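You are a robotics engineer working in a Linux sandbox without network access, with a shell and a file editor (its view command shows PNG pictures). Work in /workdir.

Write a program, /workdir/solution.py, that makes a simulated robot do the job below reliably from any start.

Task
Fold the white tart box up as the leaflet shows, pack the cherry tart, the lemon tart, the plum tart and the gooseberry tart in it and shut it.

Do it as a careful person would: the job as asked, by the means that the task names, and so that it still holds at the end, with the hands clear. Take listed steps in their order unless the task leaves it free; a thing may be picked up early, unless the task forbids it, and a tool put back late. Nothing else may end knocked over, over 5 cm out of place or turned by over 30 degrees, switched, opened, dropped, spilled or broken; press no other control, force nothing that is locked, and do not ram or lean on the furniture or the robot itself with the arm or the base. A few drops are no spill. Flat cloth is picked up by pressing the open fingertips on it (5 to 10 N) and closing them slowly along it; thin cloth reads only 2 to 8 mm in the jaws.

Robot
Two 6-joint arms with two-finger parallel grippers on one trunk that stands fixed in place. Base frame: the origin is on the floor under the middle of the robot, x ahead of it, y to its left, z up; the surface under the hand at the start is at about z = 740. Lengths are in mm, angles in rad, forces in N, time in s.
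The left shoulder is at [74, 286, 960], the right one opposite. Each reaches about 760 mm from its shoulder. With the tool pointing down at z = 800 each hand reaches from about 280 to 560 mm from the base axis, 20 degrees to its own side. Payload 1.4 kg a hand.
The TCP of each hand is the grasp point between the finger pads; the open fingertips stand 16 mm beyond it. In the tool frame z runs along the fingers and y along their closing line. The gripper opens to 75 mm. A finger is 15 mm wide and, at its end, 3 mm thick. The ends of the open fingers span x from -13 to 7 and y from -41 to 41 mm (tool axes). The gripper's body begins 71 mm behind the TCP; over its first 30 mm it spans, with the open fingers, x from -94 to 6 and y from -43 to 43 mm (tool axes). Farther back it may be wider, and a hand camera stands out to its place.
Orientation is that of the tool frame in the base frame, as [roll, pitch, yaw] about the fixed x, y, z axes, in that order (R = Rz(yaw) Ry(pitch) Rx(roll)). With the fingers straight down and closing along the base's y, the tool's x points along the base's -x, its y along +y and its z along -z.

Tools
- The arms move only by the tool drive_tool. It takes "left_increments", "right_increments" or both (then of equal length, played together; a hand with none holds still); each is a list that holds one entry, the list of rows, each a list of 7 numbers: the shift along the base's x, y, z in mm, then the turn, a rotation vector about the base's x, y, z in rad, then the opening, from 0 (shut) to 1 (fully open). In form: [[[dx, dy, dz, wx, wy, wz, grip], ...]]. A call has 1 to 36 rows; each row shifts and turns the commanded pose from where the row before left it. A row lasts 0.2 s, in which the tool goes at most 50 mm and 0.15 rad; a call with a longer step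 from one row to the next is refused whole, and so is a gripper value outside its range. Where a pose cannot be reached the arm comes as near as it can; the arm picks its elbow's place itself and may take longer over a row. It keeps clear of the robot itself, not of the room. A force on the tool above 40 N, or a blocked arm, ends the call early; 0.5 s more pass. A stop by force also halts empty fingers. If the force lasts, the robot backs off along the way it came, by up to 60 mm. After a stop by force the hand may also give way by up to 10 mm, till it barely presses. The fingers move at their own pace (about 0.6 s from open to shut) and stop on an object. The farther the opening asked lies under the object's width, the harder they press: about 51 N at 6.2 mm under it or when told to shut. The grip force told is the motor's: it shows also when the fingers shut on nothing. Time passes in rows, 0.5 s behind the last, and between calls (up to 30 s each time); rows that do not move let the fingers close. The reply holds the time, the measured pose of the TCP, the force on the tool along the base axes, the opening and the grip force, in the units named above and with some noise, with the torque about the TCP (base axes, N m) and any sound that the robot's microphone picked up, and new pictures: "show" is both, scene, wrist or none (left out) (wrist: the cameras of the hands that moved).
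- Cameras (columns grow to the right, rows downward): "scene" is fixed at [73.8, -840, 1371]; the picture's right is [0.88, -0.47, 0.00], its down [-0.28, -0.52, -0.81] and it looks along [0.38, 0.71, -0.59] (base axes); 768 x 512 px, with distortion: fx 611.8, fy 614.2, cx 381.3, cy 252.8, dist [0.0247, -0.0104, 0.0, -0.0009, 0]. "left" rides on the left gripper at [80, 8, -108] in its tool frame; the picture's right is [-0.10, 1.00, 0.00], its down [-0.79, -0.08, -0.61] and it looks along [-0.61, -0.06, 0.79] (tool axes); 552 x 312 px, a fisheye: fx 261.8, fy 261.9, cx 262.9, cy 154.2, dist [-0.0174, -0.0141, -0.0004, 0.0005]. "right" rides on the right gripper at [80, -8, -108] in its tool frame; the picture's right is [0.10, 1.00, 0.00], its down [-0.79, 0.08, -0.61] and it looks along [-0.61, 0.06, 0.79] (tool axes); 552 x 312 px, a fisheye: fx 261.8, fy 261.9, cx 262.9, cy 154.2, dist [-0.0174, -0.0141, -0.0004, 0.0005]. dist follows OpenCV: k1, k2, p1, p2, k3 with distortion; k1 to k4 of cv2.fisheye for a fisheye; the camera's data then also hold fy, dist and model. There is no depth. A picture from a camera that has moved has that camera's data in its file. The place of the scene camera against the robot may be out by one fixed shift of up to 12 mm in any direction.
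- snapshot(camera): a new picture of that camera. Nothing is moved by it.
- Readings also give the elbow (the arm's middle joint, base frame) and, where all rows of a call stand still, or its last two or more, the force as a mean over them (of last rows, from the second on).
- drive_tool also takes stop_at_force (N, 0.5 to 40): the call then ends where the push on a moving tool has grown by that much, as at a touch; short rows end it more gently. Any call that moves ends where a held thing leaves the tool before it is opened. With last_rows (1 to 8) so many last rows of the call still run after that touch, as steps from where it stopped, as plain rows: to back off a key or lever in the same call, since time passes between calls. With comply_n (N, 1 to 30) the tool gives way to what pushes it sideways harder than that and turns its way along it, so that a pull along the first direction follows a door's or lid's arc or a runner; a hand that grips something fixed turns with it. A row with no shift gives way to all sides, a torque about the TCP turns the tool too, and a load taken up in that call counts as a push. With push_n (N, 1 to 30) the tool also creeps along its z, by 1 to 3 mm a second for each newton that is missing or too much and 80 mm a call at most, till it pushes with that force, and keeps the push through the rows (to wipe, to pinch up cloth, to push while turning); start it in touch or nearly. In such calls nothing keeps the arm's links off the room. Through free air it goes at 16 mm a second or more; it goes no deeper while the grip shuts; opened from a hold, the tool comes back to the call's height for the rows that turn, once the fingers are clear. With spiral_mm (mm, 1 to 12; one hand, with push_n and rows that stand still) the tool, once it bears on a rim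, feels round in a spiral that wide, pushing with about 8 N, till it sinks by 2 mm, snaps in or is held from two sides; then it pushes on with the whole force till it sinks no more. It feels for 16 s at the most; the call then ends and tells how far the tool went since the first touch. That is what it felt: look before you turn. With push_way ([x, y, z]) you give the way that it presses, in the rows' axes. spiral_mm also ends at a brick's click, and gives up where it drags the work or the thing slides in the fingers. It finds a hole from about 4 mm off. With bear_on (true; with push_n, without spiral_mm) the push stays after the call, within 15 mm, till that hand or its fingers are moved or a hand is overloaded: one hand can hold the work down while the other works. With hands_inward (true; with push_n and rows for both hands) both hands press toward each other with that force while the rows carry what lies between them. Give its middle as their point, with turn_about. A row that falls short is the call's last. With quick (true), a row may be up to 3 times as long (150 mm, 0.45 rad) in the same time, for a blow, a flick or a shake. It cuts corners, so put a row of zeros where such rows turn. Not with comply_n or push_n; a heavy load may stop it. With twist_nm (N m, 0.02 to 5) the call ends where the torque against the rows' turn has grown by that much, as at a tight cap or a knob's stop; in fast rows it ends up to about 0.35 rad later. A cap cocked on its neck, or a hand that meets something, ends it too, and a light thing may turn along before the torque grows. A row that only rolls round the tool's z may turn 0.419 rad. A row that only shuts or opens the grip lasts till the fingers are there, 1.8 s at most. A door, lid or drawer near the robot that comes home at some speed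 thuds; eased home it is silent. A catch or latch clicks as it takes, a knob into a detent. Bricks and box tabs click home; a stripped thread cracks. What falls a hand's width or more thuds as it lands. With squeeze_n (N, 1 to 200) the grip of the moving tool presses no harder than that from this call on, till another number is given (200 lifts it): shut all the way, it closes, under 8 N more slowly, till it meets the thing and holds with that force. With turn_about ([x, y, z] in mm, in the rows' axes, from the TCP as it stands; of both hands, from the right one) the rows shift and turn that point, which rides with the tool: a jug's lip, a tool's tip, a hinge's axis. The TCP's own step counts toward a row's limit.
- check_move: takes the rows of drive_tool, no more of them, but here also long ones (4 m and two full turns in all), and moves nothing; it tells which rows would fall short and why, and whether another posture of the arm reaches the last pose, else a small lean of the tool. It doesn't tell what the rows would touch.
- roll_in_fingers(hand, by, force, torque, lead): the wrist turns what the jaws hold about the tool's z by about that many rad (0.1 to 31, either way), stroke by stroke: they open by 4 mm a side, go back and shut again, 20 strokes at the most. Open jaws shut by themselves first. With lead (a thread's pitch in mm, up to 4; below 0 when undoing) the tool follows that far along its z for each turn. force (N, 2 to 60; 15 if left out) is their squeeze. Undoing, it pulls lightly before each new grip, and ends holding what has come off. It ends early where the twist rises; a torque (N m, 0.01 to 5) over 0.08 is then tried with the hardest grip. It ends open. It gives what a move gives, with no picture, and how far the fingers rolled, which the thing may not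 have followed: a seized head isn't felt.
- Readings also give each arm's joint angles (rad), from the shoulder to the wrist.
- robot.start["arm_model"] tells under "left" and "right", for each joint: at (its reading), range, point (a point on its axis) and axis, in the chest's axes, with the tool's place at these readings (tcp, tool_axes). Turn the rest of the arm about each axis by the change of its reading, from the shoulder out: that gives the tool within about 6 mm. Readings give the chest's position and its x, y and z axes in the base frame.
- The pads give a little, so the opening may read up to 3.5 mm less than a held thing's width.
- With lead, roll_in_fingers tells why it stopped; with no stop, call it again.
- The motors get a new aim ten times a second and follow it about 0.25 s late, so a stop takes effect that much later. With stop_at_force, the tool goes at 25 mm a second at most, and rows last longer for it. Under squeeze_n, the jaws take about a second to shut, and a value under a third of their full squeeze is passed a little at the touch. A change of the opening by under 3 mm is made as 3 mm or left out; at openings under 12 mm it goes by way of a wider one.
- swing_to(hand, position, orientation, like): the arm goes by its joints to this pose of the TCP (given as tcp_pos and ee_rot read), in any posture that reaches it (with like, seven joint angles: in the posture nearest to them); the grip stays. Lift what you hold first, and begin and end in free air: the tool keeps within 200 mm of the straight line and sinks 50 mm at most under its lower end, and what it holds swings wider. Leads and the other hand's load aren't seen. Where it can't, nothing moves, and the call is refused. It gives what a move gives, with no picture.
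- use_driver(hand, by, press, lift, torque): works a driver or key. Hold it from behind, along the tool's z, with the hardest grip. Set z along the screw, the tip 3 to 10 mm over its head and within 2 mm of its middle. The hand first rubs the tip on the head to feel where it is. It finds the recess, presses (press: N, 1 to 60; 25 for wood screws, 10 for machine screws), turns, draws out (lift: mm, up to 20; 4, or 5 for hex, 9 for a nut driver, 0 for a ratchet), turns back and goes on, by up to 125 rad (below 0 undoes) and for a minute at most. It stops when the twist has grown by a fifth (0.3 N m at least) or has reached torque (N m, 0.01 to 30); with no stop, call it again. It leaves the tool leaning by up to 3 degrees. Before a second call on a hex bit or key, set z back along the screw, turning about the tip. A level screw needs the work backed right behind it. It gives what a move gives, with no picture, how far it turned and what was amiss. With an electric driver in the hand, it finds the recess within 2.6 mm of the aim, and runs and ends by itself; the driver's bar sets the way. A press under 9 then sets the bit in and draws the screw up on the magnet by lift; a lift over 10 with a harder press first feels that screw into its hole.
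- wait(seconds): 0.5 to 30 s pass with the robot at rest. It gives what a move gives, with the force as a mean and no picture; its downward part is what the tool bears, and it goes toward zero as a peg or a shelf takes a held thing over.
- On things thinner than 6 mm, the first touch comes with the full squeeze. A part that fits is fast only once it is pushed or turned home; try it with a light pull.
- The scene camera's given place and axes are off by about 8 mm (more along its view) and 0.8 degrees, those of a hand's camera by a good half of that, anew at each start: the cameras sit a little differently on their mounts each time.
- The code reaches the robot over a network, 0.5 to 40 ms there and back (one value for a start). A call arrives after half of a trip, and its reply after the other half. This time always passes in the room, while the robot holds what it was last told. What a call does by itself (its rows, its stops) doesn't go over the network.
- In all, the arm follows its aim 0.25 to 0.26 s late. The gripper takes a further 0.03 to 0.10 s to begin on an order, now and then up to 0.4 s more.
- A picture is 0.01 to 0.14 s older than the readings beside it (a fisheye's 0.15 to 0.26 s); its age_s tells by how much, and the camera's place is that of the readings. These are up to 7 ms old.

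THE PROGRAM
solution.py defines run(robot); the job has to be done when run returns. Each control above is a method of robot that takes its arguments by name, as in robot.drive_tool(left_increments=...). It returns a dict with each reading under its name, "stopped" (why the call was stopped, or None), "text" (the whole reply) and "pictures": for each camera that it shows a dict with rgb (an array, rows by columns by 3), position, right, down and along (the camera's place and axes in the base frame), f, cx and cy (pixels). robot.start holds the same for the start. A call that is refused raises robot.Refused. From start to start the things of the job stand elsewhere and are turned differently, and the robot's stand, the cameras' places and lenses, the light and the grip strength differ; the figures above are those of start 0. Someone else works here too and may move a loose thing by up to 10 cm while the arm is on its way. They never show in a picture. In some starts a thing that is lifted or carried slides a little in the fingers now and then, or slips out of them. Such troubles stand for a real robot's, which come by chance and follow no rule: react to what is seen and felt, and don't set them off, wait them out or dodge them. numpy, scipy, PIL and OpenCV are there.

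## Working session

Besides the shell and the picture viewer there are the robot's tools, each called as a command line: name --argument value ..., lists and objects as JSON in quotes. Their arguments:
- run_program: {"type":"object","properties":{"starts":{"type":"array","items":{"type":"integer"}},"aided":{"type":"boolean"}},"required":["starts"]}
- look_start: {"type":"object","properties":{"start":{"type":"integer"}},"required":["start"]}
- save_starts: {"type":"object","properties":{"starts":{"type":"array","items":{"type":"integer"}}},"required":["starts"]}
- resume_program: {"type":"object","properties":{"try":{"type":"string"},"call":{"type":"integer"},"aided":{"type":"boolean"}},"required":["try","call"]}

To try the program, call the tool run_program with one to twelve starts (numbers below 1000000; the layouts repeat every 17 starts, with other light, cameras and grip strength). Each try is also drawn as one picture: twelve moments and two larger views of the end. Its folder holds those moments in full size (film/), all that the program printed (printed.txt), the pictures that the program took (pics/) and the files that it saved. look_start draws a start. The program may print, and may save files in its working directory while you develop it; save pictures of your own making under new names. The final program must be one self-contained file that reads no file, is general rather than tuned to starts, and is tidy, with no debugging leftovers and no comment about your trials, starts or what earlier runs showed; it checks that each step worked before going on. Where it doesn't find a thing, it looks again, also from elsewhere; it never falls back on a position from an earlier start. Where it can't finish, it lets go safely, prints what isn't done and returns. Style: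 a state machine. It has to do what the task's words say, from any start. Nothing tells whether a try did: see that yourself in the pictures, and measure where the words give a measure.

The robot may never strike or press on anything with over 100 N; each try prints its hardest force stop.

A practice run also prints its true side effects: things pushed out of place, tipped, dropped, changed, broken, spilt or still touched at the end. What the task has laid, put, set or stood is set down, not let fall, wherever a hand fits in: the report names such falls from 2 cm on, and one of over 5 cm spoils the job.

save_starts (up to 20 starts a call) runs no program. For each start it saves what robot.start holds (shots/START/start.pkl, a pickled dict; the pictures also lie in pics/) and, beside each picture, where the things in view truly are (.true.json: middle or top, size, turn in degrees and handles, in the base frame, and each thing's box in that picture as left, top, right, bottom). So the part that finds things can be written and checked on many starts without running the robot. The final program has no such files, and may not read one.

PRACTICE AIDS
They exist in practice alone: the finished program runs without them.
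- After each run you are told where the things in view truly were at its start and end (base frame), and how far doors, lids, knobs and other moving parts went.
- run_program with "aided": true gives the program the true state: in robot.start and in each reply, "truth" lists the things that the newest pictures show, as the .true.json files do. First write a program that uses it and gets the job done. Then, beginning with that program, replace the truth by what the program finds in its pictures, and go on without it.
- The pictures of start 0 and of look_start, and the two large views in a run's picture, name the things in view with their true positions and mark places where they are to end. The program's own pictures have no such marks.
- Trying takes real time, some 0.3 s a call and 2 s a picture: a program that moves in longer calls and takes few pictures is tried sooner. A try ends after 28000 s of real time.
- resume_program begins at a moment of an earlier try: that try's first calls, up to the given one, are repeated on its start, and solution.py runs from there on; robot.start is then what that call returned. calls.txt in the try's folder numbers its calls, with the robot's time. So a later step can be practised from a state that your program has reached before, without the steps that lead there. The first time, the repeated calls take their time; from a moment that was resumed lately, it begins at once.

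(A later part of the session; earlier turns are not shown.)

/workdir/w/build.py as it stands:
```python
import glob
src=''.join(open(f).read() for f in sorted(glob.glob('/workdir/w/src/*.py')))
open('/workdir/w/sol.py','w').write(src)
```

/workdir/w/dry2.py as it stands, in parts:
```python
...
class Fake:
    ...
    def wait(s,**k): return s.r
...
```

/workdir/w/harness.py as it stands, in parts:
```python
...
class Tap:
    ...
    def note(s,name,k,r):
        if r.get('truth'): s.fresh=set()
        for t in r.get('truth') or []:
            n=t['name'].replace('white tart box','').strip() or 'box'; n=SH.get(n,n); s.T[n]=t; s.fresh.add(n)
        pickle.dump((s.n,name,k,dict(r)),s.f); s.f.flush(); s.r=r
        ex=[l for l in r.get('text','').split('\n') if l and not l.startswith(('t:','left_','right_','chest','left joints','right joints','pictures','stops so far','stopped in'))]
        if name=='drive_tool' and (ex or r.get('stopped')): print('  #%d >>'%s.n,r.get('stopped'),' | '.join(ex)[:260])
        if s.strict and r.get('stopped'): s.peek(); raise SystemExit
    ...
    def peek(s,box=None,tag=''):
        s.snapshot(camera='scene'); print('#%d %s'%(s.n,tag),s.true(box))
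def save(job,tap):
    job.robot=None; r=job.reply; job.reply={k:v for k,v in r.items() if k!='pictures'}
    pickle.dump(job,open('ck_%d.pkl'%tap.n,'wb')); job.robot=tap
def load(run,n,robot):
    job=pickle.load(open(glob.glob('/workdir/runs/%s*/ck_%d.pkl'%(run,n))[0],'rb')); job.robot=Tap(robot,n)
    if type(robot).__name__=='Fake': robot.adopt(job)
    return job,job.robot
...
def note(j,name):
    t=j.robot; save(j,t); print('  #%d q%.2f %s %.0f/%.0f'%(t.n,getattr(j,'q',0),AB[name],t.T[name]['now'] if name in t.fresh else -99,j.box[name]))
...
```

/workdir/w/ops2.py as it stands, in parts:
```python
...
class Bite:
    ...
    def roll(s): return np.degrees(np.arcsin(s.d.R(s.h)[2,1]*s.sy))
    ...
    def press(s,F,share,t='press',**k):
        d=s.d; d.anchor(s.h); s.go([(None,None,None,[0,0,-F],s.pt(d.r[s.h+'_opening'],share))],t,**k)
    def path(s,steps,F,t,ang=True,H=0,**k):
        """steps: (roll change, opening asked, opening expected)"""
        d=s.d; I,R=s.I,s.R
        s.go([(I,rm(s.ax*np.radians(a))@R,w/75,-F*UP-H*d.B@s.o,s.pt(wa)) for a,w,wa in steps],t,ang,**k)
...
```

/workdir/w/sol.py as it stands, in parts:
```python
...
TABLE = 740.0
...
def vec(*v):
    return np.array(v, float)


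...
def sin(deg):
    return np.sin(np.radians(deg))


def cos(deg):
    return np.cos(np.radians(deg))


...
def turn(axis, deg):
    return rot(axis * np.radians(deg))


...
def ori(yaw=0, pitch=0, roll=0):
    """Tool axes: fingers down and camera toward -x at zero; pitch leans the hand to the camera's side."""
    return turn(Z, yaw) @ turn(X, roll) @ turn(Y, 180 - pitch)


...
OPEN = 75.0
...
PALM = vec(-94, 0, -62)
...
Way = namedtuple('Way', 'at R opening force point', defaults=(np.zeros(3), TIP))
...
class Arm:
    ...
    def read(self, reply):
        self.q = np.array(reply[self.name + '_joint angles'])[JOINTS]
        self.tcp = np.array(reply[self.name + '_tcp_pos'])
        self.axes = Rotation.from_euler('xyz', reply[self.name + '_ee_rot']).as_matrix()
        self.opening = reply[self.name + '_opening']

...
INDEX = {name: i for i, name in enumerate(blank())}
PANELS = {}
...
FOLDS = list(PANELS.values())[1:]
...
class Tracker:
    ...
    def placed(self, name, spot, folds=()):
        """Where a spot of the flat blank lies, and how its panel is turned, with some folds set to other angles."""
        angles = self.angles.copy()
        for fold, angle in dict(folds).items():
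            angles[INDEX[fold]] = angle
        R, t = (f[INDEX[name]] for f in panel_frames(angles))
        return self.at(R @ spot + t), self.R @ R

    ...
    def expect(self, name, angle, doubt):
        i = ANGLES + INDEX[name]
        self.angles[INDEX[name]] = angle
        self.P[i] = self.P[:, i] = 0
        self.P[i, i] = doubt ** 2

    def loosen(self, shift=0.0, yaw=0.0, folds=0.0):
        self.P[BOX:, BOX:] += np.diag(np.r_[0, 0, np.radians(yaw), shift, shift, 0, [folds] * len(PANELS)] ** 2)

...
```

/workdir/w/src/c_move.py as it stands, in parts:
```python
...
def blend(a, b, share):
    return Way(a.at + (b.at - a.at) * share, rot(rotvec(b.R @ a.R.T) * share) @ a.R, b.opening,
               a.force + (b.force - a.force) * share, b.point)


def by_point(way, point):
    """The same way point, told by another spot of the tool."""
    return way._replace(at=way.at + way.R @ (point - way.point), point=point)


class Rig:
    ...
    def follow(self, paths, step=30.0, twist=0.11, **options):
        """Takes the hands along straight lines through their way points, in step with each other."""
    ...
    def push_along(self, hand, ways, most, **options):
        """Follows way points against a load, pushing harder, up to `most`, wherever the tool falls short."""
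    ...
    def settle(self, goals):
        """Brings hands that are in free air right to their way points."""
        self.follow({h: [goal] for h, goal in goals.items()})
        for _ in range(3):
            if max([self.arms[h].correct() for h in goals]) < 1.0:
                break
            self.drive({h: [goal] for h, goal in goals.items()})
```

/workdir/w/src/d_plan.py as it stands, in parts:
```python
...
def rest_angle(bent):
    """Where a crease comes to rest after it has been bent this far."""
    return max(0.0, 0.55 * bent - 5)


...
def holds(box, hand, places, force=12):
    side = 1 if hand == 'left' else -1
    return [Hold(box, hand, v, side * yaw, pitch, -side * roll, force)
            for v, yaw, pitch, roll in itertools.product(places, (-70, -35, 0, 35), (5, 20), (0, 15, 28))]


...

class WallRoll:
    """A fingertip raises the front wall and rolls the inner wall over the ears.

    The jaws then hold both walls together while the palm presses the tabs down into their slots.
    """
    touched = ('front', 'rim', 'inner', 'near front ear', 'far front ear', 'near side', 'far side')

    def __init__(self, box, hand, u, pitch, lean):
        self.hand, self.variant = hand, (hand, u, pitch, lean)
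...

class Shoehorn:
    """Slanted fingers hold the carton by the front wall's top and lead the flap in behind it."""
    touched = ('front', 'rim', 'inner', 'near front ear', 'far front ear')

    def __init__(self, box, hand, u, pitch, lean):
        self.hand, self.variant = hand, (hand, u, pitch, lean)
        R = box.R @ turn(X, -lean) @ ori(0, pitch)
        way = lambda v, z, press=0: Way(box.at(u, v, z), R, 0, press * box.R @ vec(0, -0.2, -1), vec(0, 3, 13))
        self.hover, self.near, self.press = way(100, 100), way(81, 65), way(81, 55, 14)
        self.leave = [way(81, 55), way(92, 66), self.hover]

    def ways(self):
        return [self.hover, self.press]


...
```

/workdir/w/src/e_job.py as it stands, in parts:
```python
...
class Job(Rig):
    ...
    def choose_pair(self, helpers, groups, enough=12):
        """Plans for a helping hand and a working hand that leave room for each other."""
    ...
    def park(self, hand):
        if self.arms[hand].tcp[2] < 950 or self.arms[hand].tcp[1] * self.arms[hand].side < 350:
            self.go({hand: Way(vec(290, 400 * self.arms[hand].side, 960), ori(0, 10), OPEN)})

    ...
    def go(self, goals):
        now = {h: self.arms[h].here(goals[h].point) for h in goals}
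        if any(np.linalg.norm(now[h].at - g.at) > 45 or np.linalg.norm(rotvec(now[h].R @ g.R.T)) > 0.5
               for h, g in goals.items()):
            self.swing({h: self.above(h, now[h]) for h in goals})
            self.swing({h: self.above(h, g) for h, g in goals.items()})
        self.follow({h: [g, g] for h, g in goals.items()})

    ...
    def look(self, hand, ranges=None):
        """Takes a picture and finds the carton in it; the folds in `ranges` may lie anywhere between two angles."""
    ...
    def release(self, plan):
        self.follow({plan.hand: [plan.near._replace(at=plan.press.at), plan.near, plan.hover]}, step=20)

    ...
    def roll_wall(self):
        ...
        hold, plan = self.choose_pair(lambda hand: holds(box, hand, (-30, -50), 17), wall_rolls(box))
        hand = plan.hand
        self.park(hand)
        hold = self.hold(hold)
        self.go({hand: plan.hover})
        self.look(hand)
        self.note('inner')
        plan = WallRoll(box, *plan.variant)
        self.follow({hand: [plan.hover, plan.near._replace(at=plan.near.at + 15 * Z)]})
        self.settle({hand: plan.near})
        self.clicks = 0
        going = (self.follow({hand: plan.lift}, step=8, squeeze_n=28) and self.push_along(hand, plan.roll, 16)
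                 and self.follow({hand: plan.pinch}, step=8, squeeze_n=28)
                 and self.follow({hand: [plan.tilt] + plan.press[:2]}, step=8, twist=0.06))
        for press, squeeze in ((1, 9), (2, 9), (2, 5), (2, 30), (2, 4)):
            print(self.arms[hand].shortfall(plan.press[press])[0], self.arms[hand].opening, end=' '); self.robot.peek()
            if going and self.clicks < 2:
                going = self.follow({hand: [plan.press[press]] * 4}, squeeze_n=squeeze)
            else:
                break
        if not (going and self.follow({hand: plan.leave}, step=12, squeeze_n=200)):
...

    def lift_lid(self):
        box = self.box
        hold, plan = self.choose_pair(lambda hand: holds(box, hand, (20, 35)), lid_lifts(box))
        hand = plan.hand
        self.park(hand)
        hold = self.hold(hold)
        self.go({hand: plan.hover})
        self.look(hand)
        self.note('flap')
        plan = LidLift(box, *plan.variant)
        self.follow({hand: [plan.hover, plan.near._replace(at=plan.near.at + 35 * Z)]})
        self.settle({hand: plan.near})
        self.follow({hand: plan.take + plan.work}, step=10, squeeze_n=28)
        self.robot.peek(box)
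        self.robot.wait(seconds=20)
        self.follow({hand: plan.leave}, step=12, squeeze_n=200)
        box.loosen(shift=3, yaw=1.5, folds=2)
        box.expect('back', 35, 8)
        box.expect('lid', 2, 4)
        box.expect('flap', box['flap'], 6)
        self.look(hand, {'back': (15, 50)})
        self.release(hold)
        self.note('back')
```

```bash
cd /workdir; python - <<'E'
s=open('w/src/d_plan.py').read()
a=s.index('class WallRoll:'); b=s.index('class Shoehorn:')
s=s[:a]+'''class Lift:
    """The jaws take a panel that stands up, and by it raise the wall that it hangs on."""

    def __init__(self, box, name, wall, hand, u, pitch):
        self.hand, self.variant = hand, (hand, u, pitch)
        self.touched = [p.name for p in FOLDS if INDEX[wall] in p.chain]
        panel = PANELS[name]
        high, least, weight = (62, 42, 4.5) if wall == 'front' else (66, 62, 1.5)

        def way(raised, bent, opening, out=0.0, pull=0.0):
            spot = u * X + panel.hinge * Y + (panel.length - 20 + out) * panel.out
            at, R = box.placed(name, spot, {wall: raised, name: bent})
            normal = box.placed(wall, spot, {wall: raised})[1][:, 2]
            return Way(at, R @ turn(panel.axis, -90) @ ori(0, pitch), opening, pull * normal, np.zeros(3))

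        first, bent = box[wall], box[name]
        self.rest, last = rest_angle(high), min(bent, 1.45 * least + 5)
        self.hover, self.near = way(first, bent, OPEN, 65), way(first, bent, 34)
        self.take = [way(first, bent, 0)] * 6
        self.work = [way(first + (high - first) * k, bent + (least - bent) * k, 0, pull=weight * min(1, 3 * k))
                     for k in np.linspace(0, 1, 8)[1:]]
        self.leave = [way(self.rest, last, opening, out) for opening, out in ((0, 0), (34, 0), (34, 0), (34, 0), (34, 45))]
        self.leave.append(way(self.rest, last, OPEN, 65))

    def ways(self):
        return [self.hover, self.near] + self.work[::-3] + self.leave[-1:]


def lifts(box, name, wall, hand):
    yield [Lift(box, name, wall, hand, u, pitch) for u in (0, -14, 14) for pitch in (5, 18, -10)]


class WallRoll:
    """One finger pushes the front wall upright, the other rolls the inner wall over the ears.

    The jaws then hold both walls together while the palm presses the tabs down into their slots.
    """
    touched = ('front', 'rim', 'inner', 'near front ear', 'far front ear', 'near side', 'far side')

    def __init__(self, box, hand, u, pitch):
        self.hand, self.variant = hand, (hand, u, pitch)
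        crease = PANELS['front'].hinge[1]

        def way(inward, z, opening, lean, push=(0, 0), pitch=pitch):
            tip = vec(7 if pitch > 0 else -10, -(opening / 2 + 1.5), 16)
            return Way(box.at(u, crease - inward, z), box.R @ turn(X, -lean) @ ori(0, pitch), opening,
                       box.R @ vec(0, -push[0], push[1]), tip)

        def behind(front, lean, push):
            return way(46.5 * cos(lean) - 48 * cos(front) - 2, 46.5 * sin(lean) + 48 * sin(front), 45, lean, push)

        front, tilt = box['front'], box['front'] + box['rim'] + box['inner'] - 90
        over = lambda a, off=42: way(off * sin(a) - 58 * cos(front), off * cos(a) + 1.5 + 58 * sin(front), 45, 42)
        self.hover, self.near = over(tilt - 14, 95)._replace(opening=OPEN), over(tilt - 22)
        self.roll = [over(a) for a in np.linspace(tilt, 45, 3)]
        self.roll += [behind(a, np.interp(a, (55, 83), (42, 28)), np.interp(a, (front, 65), (0, 4.5)) * vec(sin(a), cos(a)))
                      for a in np.linspace(front + 8, 83, 5)]
        self.roll += [way(35, 58, 43, 18, (3, -5)), way(34, 49, 41, 12, (2, -10)), way(30, 40, 35, 10, (1, -14)),
                      way(25, 32, 28, 6, (0, -14)), way(18, 26, 19, 2, (0, -8))]
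        self.pinch = [way(9.5, 24, 9.5, 0, (0, -4))._replace(opening=0)] * 8
        self.tilt = by_point(way(9.5, 30, 9.5, 0, pitch=-28)._replace(opening=0), PALM)
        self.press = [self.tilt._replace(at=self.tilt.at * (1, 1, 0) + (TABLE + 55) * Z, force=-f * Z) for f in (10, 21, 25)]
        self.leave = [self.tilt] + [self.tilt._replace(opening=30)] * 2 + [way(20, 72, 31, 0, pitch=-15), way(42, 110, OPEN, 0)]

    def ways(self):
        return [self.hover, self.near] + self.roll[::2] + self.pinch[:1] + self.press[-1:] + self.leave[-2:]


def wall_rolls(box):
    yield [WallRoll(box, 'left', -50, pitch) for pitch in (-5, 5, -15)]


'''+s[b:]
open('w/src/d_plan.py','w').write(s)
s=open('w/src/e_job.py').read()
s=s.replace("""        self.follow({hand: [plan.hover, plan.near._replace(at=plan.near.at + 15 * Z)]})
        self.settle({hand: plan.near})
        self.clicks = 0
        going = (self.follow({hand: plan.lift}, step=8, squeeze_n=28) and self.push_along(hand, plan.roll, 16)
""","""        self.follow({hand: [plan.hover._replace(opening=45)] * 2})
        self.settle({hand: plan.near})
        self.clicks = 0
        going = (self.push_along(hand, plan.roll, 16, squeeze_n=28)
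""")
a=s.index('    def lift_lid(self):')
s=s[:a]+'''    def lift(self, name, wall, hand):
        box = self.box
        places = (-30, -50) if hand == 'left' else (20, 35)
        hold, plan = self.choose_pair(lambda hand: holds(box, hand, places, 15), lifts(box, name, wall, hand))
        self.park(hand)
        hold = self.hold(hold)
        self.go({hand: plan.hover})
        self.look(hand)
        self.note(name)
        plan = Lift(box, name, wall, *plan.variant)
        self.follow({hand: [plan.hover, blend(plan.near, plan.hover, 0.55)]})
        self.settle({hand: plan.near})
        self.follow({hand: plan.take + plan.work}, step=10, squeeze_n=28)
        self.robot.peek(box)
        self.robot.wait(seconds=15)
        self.follow({hand: plan.leave}, step=12, squeeze_n=200)
        box.loosen(shift=3, yaw=1.5, folds=2)
        box.expect(wall, plan.rest, 8)
        box.expect(name, box[name], 8)
        self.look(hand, {wall: (12, 48), name: (box[name] - 24, box[name] + 9)})
        self.release(hold)
        self.note(wall)
'''
open('w/src/e_job.py','w').write(s)
E
cat > solution.py <<'E'
import sys; sys.path.insert(0,'/workdir/w')
from harness import *
def run(robot):
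    j,tap=load('068',332,robot); Tap.strict=False; box=j.box; Tap.mute=('NBE','FBE','FS','FFE'); j.clicks=0
    j.crease('rim',45); j.lift('inner','front','left'); j.roll_wall(); tap.peek(box); save(j,tap)
E
python w/dry2.py | grep -v "^\[" | cut -c1-200
```

```text
  #333 q0.74 ri -0/2
l -10 0 20 38 plan 80 | th-0 r0/37 w57/57 g0 in169 z13 sl0  #340 q0.74 ri -0/4
l -10 0 20 38 plan 145 | th-0 r0/38 w19/19 g0 in150 z13 sl0  #347 q0.74 ri -0/7
pair 25 ('right', -30, 35, 20, 28, 15) ('left', 0, 5)
  #358 q0.74 in -0/67
#362  [415, 47] y-10 est [389, 31] y-10.5 ri=-0/7 in=-0/67 NS=-0/78 NFE=-0/88
  #365 q0.74 fr -0/29
pair 22 ('right', -30, 35, 20, 15, 17) ('left', -50, -5)
  #374 q0.74 in -0/67
  #428 q0.74 fr -0/90
#429  [415, 47] y-10 est [389, 31] y-10.5 fr=-0/90 ri=-0/82 in=-0/98 NS=-0/88 NFE=-0/90
14 dry done 74 calls 436 rows 1 s
```

```bash
cd /workdir; cat solution.py; wc -l w/src/*.py; cat w/harness.py
```

```text
import sys; sys.path.insert(0,'/workdir/w')
from harness import *
def run(robot):
    j,tap=load('068',332,robot); Tap.strict=False; box=j.box; Tap.mute=('NBE','FBE','FS','FFE'); j.clicks=0
    j.crease('rim',45); j.lift('inner','front','left'); j.roll_wall(); tap.peek(box); save(j,tap)
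  214 w/src/a_arm.py
  441 w/src/b_see.py
  104 w/src/c_move.py
  290 w/src/d_plan.py
  269 w/src/e_job.py
 1318 total
import sys,os,pickle,time,copy,glob
sys.path.insert(0,'/workdir/w'); exec(open('/workdir/w/build.py').read())
import sol
from sol import *
np.set_printoptions(suppress=True,precision=1,linewidth=220)
SH={'right side':'near side','left side':'far side','right front ear':'near front ear','left front ear':'far front ear','right back ear':'near back ear','left back ear':'far back ear','front wall':'front','wall top':'rim','inner wall':'inner','back wall':'back','lid':'lid','right lid wing':'near wing','left lid wing':'far wing','lid flap':'flap'}
AB={n:''.join(w[0] for w in n.split()).upper() if ' ' in n else n[:2] for n in PANELS}
class Tap:
    strict=True; mute=()
    def __init__(s,robot,n=0):
        s.robot=robot; s.start=robot.start; s.Refused=robot.Refused; s.n=n; s.T={}; s.fresh=set(); s.f=open('tap.pkl','wb'); s.note('start',{},robot.start)
    def note(s,name,k,r):
        if r.get('truth'): s.fresh=set()
        for t in r.get('truth') or []:
            n=t['name'].replace('white tart box','').strip() or 'box'; n=SH.get(n,n); s.T[n]=t; s.fresh.add(n)
        pickle.dump((s.n,name,k,dict(r)),s.f); s.f.flush(); s.r=r
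        ex=[l for l in r.get('text','').split('\n') if l and not l.startswith(('t:','left_','right_','chest','left joints','right joints','pictures','stops so far','stopped in'))]
        if name=='drive_tool' and (ex or r.get('stopped')): print('  #%d >>'%s.n,r.get('stopped'),' | '.join(ex)[:260])
        if s.strict and r.get('stopped'): s.peek(); raise SystemExit
    def __getattr__(s,name):
        f=getattr(s.robot,name)
        def call(**k):
            s.n+=1; r=f(**k); s.note(name,k,r); return r
        return call
    def true(s,box=None):
        b=s.T.get('box')
        if not b: return ''
        y=(b['yaw'])%360-180; c=np.array(b['centre'][:2])-turn(Z,y)[:2,1]*1.8
        o='%s y%d%s'%(c.round(0).astype(int).tolist(),y,' tilt%d'%b['tilt'] if b['tilt'] else '')
        if box is not None: o+=' est %s y%.1f'%(box.origin[:2].round(0).astype(int).tolist(),np.degrees(np.arctan2(box.R[1,0],box.R[0,0])))
        for n in list(PANELS)[1:]:
            t=s.T[n]['now'] if n in s.fresh else None; e=box[n] if box is not None else 0
            if (abs(t or 0)>2 or (abs(e)>2 and (t is not None or box is not None))) and AB[n] not in s.mute: o+=' %s=%s'%(AB[n],'?' if t is None else '%.0f'%t)+('/%.0f'%e if box is not None else '')
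        return o
    def peek(s,box=None,tag=''):
        s.snapshot(camera='scene'); print('#%d %s'%(s.n,tag),s.true(box))
def save(job,tap):
    job.robot=None; r=job.reply; job.reply={k:v for k,v in r.items() if k!='pictures'}
    pickle.dump(job,open('ck_%d.pkl'%tap.n,'wb')); job.robot=tap
def load(run,n,robot):
    job=pickle.load(open(glob.glob('/workdir/runs/%s*/ck_%d.pkl'%(run,n))[0],'rb')); job.robot=Tap(robot,n)
    if type(robot).__name__=='Fake': robot.adopt(job)
    return job,job.robot
def calls(run):
    f=open(glob.glob('/workdir/runs/%s*/tap.pkl'%run)[0],'rb')
    while True:
        try: yield pickle.load(f)
        except EOFError: return
def draw(view,last,k=2):
    im=cv2.resize(view.rgb[:,:,::-1],None,fx=k,fy=k,interpolation=cv2.INTER_CUBIC).copy(); e,g=last[:2]
    for p,c,g in zip(e.pixel,e.look,g): cv2.circle(im,tuple(int(x) for x in (p+0.5)*k),2 if g<0.4 else 1,(0,0,255) if g<0.4 else [(0,255,0),(255,0,0),(255,255,0),(255,0,255),(0,255,255)][c],-1)
    return im

def measure(j,h,name=None):
    """true tool pose in the carton's frame from one picture, without touching the tracker"""
    v=View(j.robot.snapshot(camera=h)['pictures'][h]); R,e=j.box.local(h); ang=j.box.angles.copy()
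    for n in PANELS:
        if n in j.robot.fresh: ang[INDEX[n]]=j.robot.T[n]['now']
    y,info,ed,m=v.fit(R,e,ang,np.diag(np.r_[[0.02]*3,[6]*3,[1]*15]**2)); A,c=j.box.camera_in_tool(h); Rt=rot(y[:3])@R@A.T
    return e+y[3:6]-Rt@c,Rt,y,m[ed.look==0].mean()
sol.save=save

def note(j,name):
    t=j.robot; save(j,t); print('  #%d q%.2f %s %.0f/%.0f'%(t.n,getattr(j,'q',0),AB[name],t.T[name]['now'] if name in t.fresh else -99,j.box[name]))
def state(s,p,w):
    h=p.hand; a=s.arms[h]; B=s.box.R
    t,R,y,q=measure(s,h); o=B.T@p.out
    tip=lambda k:t+R@vec(p.corner,k*p.sense*(a.opening/2+1.5),16)-B.T@(p.crease-s.box.origin)
    pin,ou=tip(-1),tip(1)
    print(' | th%.0f r%.0f/%.0f w%.0f/%.0f g%.0f in%.0f z%.0f sl%.0f'%(s.robot.T.get(p.name,{'now':-99})['now'],np.degrees(np.arcsin(R[2,1]*p.sense)),np.degrees(np.arcsin(w.R[2,1]*p.sense)),a.opening,w.opening,s.reply[h+'_grip_force'],-pin@o,pin[2],y[3:6]@o),end='')
def trace(s,p,**k):
    h=p.hand; print(h[0],*p.variant[1:],'plan %.0f'%p.reached,end='')
    n=len(p.work); cuts=[n]
    for i,e in zip([0]+cuts,cuts):
        if not s.follow({h:p.work[i:e]},step=8,**k): return False
        state(s,p,p.work[e-1])
    return True
Job.note=note; Job.trace=trace

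def watch(j,h,miss,force):
    B=j.box.R.T; print(B@miss,B@force,'w%.0f g%.0f'%(j.arms[h].opening,j.reply[h+'_grip_force']),end=' '); j.robot.peek()
Rig.watch=watch
```

```bash
cd /workdir; cat w/src/a_arm.py w/src/c_move.py
```

```text
"""Folds the white tart box, packs the four tarts in it and shuts it.

Lengths are in mm, forces in N, joint angles in rad; tool and fold angles are in degrees.
"""
import copy
import itertools
from collections import namedtuple

import cv2
import numpy as np
from scipy.spatial.distance import cdist
from scipy.spatial.transform import Rotation

X, Y, Z = np.eye(3)
TABLE = 740.0
HANDS = ('left', 'right')


class Trouble(Exception):
    """The job cannot go on."""


# ---------------------------------------------------------------- geometry

def vec(*v):
    return np.array(v, float)


def unit(v):
    return v / (np.linalg.norm(v, axis=-1, keepdims=True) + 1e-12)


def sin(deg):
    return np.sin(np.radians(deg))


def cos(deg):
    return np.cos(np.radians(deg))


def rot(w):
    return cv2.Rodrigues(np.array(w, float))[0]


def turn(axis, deg):
    return rot(axis * np.radians(deg))


def rotvec(R):
    return Rotation.from_matrix(R).as_rotvec()


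def ori(yaw=0, pitch=0, roll=0):
    """Tool axes: fingers down and camera toward -x at zero; pitch leans the hand to the camera's side."""
    return turn(Z, yaw) @ turn(X, roll) @ turn(Y, 180 - pitch)


def other(hand):
    return HANDS[hand == 'left']


# ---------------------------------------------------------------- the arms

JOINTS = [0, 1, 3, 4, 5, 6]
SERVO = vec(80, 80, 80, 10, 10, 10) * 1000
FLEX = vec(0.05, 0.05, 0.12, 0.07, 0.07, 0.1) / SERVO
FRICTION = vec(3.5, 12, 7.5, 6.5, 7.5, 5.5) / 1000
LEVER = vec(1.5, 2, 1.5, 1, 1, 0.5)
SHOULDER, UPPER, FORE, WRIST, ELBOW_SET = 20.0, 264.0, 252.24, 74.0, 0.2402
WRIST_IN_TOOL = vec(-44.05, 0, -166.3)
OPEN = 75.0
TIP = vec(0, 0, 16)
PALM = vec(-94, 0, -62)

# Spheres that wrap a hand and forearm: link, centre, radius, and the way they ride with the fingers.
HULL = np.array(
    [(0, x, s * y, z, r, s * ride) for s in (-1, 1) for x, y, z, r, ride in (
        (-3, 2, 10, 7, 1), (-7, 6, -18, 11, 1), (-5, 14, -46, 12, 1), (-35, 8, -42, 12, 1),
        (-90, 25, -62, 7, -1), (2, 33, -76, 6, 1), (-50, 44, -86, 8, 0), (-92, 33, -82, 9, 0))]
    + [(0, -44, 0, -100, 28, 0), (0, -43, 0, -159, 32, 0), (0, 88, 0, -124, 15, 0), (0, 40, 0, -125, 9, 0),
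       (1, 72, 0, 0, 32, 0), (1, 13, 0, 4, 31, 0), (2, 0, 8, 8, 48, 0), (2, 0, 70, 50, 31, 0),
       (3, 0, 9, -14, 49, 0), (3, 0, 0, -95, 32, 0), (3, 0, 0, -170, 30, 0)])
HULL_LINK, HULL_RADIUS = HULL[:, 0].astype(int), HULL[:, 4]

Way = namedtuple('Way', 'at R opening force point', defaults=(np.zeros(3), TIP))
Way.__doc__ = 'The tool with axes R, its own spot `point` at `at`, exerting `force` there.'


class Arm:
    """One arm: its kinematics, what is known of its errors, and what it was last told."""

    def __init__(self, name, start):
        self.name = name
        self.side = 1 if name == 'left' else -1
        self.root = vec(60, 300 * self.side, 960)
        self.limits = np.array(start['arm_model'][name]['range'])[JOINTS]
        self.errors = np.zeros(18)
        self.read(start)
        self.let_go()

    def read(self, reply):
        self.q = np.array(reply[self.name + '_joint angles'])[JOINTS]
        self.tcp = np.array(reply[self.name + '_tcp_pos'])
        self.axes = Rotation.from_euler('xyz', reply[self.name + '_ee_rot']).as_matrix()
        self.opening = reply[self.name + '_opening']

    def let_go(self):
        """Takes the present readings as the command, as the robot does after a stop."""
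        self.command = self.tcp, self.axes
        self.aim = self.q.copy()
        self.lead = np.zeros(6)
        self.torque = np.zeros(6)
        self.force = np.zeros(3)
        self.asked = min(self.opening, OPEN)

    @property
    def offset(self):
        return self.errors[:6] + self.errors[6:12]

    def true_joints(self):
        return self.q + self.offset - FLEX * self.torque

    def forward(self, q):
        """The TCP, the tool's axes, and a point on and the direction of each joint's axis."""
        s = self.side
        out = vec(np.cos(q[0]), -s * np.sin(q[0]), 0)
        across = vec(-out[1], out[0], 0)
        link = lambda a: np.sin(a) * out + np.cos(a) * Z
        shoulder = self.root + SHOULDER * out
        elbow = shoulder + UPPER * link(q[1])
        cuff = elbow + FORE * link(q[1] + q[2] - ELBOW_SET)
        lean = q[1] + q[2] + q[3]
        wrist = cuff + WRIST * link(lean)
        n = link(lean + np.pi / 2)
        z = np.sin(q[4]) * link(lean) - s * np.cos(q[4]) * across
        m = np.cos(q[4]) * s * link(lean) + np.sin(q[4]) * across
        c6, s6 = np.cos(q[5]), s * np.sin(q[5])
        R = np.array([c6 * n - s6 * m, s6 * n + c6 * m, z]).T
        return (wrist - R @ WRIST_IN_TOOL, R, np.array([self.root, shoulder, elbow, cuff, wrist, wrist]),
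                np.array([-s * Z, across, across, across, -s * n, -s * z]))

    def inverse(self, tcp, R):
        """The joint angles for a pose, and the reach that is left over."""
        s = self.side
        w = tcp + R @ WRIST_IN_TOOL - self.root
        a = np.arctan2(w[1], w[0])
        out, across, z = vec(np.cos(a), np.sin(a), 0), vec(-np.sin(a), np.cos(a), 0), R[:, 2]
        lean = np.arctan2(z @ out, z[2]) % (2 * np.pi)
        n = np.cos(lean) * out - np.sin(lean) * Z
        r, h = w @ out - SHOULDER - WRIST * np.sin(lean), w[2] - WRIST * np.cos(lean)
        d = np.hypot(r, h)
        bend = np.arccos(np.clip((d * d - UPPER ** 2 - FORE ** 2) / (2 * UPPER * FORE), -1, 1))
        up = np.arctan2(r, h) - np.arctan2(FORE * np.sin(bend), UPPER + FORE * np.cos(bend))
        q = vec(-s * a, up, bend + ELBOW_SET, lean - up - bend - ELBOW_SET,
                np.arccos(np.clip(-s * z @ across, -1, 1)), s * np.arctan2(n @ R[:, 1], n @ R[:, 0]))
        return q, UPPER + FORE - d

    def solve(self, way):
        """True joint angles and joint torques for a way point, and how far it is from being out of reach."""
        q, spare = self.inverse(way.at - way.R @ way.point, way.R)
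        torque = np.zeros(6)
        if np.any(way.force):
            _, _, points, axes = self.forward(q)
            torque = np.cross(axes, way.at - points) @ way.force
        told = q - self.offset + (FLEX + 1 / SERVO) * torque
        low, high = np.minimum(told, q - self.offset + 0.03), np.maximum(told, q - self.offset - 0.03)
        room = min((low - self.limits[:, 0]).min(), (self.limits[:, 1] - high).min(), low[2] - ELBOW_SET - 0.2)
        return q, torque, min(200 * room + min(spare, 0), 100 * (0.52 - np.linalg.norm(torque / SERVO * LEVER)))

    def links(self, q):
        """Origins and axes of the tool, the wrist, the cuff and the forearm."""
        tcp, R, points, axes = self.forward(q)
        pairs = ((self.side * axes[4], R[:, 2]), (axes[3], unit(points[4] - points[3])),
                 (axes[3], unit(points[3] - points[2])))
        return points[[0, 4, 3, 3]] + np.outer([1, 0, 0, 0], tcp - points[0]), \
            np.array([R] + [np.array([x, np.cross(z, x), z]).T for x, z in pairs])

    def hull(self, q, opening):
        origins, frames = self.links(q)
        centres = HULL[:, 1:4] + np.outer(HULL[:, 5], Y) * opening / 2
        return origins[HULL_LINK] + np.einsum('nij,nj->ni', frames[HULL_LINK], centres)

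    def here(self, point=TIP):
        """The way point that the arm is holding."""
        tcp, R = self.forward(self.aim + self.offset)[:2]
        return Way(tcp + R @ point, R, self.asked, self.force, point)

    def shortfall(self, way):
        """How far the tool is from a way point, and the further force that would take it there."""
        tcp, R, points, axes = self.forward(self.true_joints())
        miss = way.at - tcp - R @ way.point
        J = np.cross(axes, way.at - points)
        return miss, np.linalg.solve(J.T @ (J * (FLEX + 1 / SERVO)[:, None]), miss)

    def row(self, way):
        """The drive row that takes the arm on to a way point, with friction and give allowed for."""
        q, self.torque, _ = self.solve(way)
        aim = q - self.offset
        self.lead = np.clip(self.lead + 8 * (aim - self.aim), -FRICTION, FRICTION)
        self.aim, self.force, self.asked = aim, way.force, way.opening
        tcp, R = self.forward(aim + self.lead + (FLEX + 1 / SERVO) * self.torque)[:2]
        row = [*(tcp - self.command[0]), *rotvec(R @ self.command[1].T), np.clip(way.opening / OPEN, 0, 1)]
        self.command = tcp, R
        return np.array(row)

    def correct(self):
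        """Makes up for what the joints fell short of their aim in free air; gives the miss at the fingertips."""
        miss = self.aim - self.q
        wrong = np.abs(miss) > 0.0015
        overshot = np.where(miss * self.lead < 0, 0.4 * miss.clip(-0.008, 0.008), 0)
        self.command = self.forward(self.aim + self.lead - (miss - overshot) * wrong)[:2]
        self.lead = np.where(wrong, np.sign(miss) * FRICTION, self.lead)
        (a, A), (b, B) = self.forward(self.aim)[:2], self.forward(self.q)[:2]
        return np.linalg.norm(a - b + (A - B) @ TIP)


# ---------------------------------------------------------------- moving

def between(a, b, step, twist):
    """How many rows it takes from one way point to the next."""
    return max(1, int(np.ceil(max(
        np.linalg.norm(b.at - a.at) / step, np.linalg.norm(rotvec(b.R @ a.R.T)) / twist,
        np.linalg.norm(b.force - a.force) / 2.5))))


def blend(a, b, share):
    return Way(a.at + (b.at - a.at) * share, rot(rotvec(b.R @ a.R.T) * share) @ a.R, b.opening,
               a.force + (b.force - a.force) * share, b.point)


def by_point(way, point):
    """The same way point, told by another spot of the tool."""
    return way._replace(at=way.at + way.R @ (point - way.point), point=point)


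class Rig:
    """The robot's two arms and cameras."""

    def __init__(self, robot):
        self.robot = robot
        self.arms = {h: Arm(h, robot.start) for h in HANDS}
        self.box = Tracker(self.arms, robot.start)
        self.clicks = 0

    def take(self, reply):
        for arm in self.arms.values():
            arm.read(reply)
        self.reply = reply
        self.clicks += str(reply.get('heard')).count('click')
        return reply

    def drive(self, ways, **options):
        """Drives one row to each way point; tells whether all were played."""
        rows = {h: [] for h in ways}
        for i in range(max(len(w) for w in ways.values())):
            steps = {h: self.arms[h].row(w[min(i, len(w) - 1)]) for h, w in ways.items()}
            parts = 1 + int(max(max(np.linalg.norm(s[:3]) / 49, np.linalg.norm(s[3:6]) / 0.148) for s in steps.values()))
            for h, step in steps.items():
                rows[h] += [np.r_[step[:6] / parts, step[6]].tolist()] * parts
        for first in range(0, len(rows[h]), 36):
            calls = {h + '_increments': [rows[h][first:first + 36]] for h in ways}
            reply = self.take(self.robot.drive_tool(**calls, show='none', **options))
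            if reply['stopped'] or 'out of reach' in reply['text']:
                for h in ways:
                    self.arms[h].let_go()
                return False
        return True

    def follow(self, paths, step=30.0, twist=0.11, **options):
        """Takes the hands along straight lines through their way points, in step with each other."""
        rows = {h: [] for h in paths}
        now = {h: self.arms[h].here() for h in paths}
        for i in range(max(len(p) for p in paths.values())):
            goals = {h: p[min(i, len(p) - 1)] for h, p in paths.items()}
            now = {h: by_point(now[h], goals[h].point) for h in paths}
            count = max(between(now[h], goals[h], step, twist) for h in paths)
            for h in paths:
                rows[h] += [blend(now[h], goals[h], (k + 1) / count) for k in range(count)]
            now = goals
        return self.drive(rows, **options)

    def push_along(self, hand, ways, most, **options):
        """Follows way points against a load, pushing harder, up to `most`, wherever the tool falls short."""
        extra = np.zeros(3)
        for way in ways:
            for _ in range(3):
                force = way.force + extra
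                force *= min(1, most / (np.linalg.norm(force) + 1e-6))
                if not self.follow({hand: [way._replace(force=force)]}, step=8, **options):
                    return False
                miss, wanting = self.arms[hand].shortfall(way)
                extra = force - way.force + 0.7 * wanting * min(1, 5 / np.linalg.norm(wanting))
                if np.linalg.norm(miss) < 5:
                    break
            self.watch(hand, miss, force)
        return True

    def swing(self, goals):
        """Takes the hands to their goals by even turns of the joints."""
        ends = {h: (self.arms[h].aim + self.arms[h].offset, self.arms[h].solve(g)[0]) for h, g in goals.items()}
        pace = vec(0.06, 0.06, 0.07, 0.09, 0.11, 0.11)
        count = 1 + int(max(np.linalg.norm((b - a) / pace) for a, b in ends.values()))
        return self.drive({h: [Way(*self.arms[h].forward(q)[:2], goals[h].opening, point=np.zeros(3))
                               for q in np.linspace(a, b, count + 1)[1:]] for h, (a, b) in ends.items()})

    def view(self, hand):
        view = View(self.robot.snapshot(camera=hand)['pictures'][hand])
        self.box.forget_play(hand)
        self.box.see_fingers(hand, view)
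        return view

    def settle(self, goals):
        """Brings hands that are in free air right to their way points."""
        self.follow({h: [goal] for h, goal in goals.items()})
        for _ in range(3):
            if max([self.arms[h].correct() for h in goals]) < 1.0:
                break
            self.drive({h: [goal] for h, goal in goals.items()})
```

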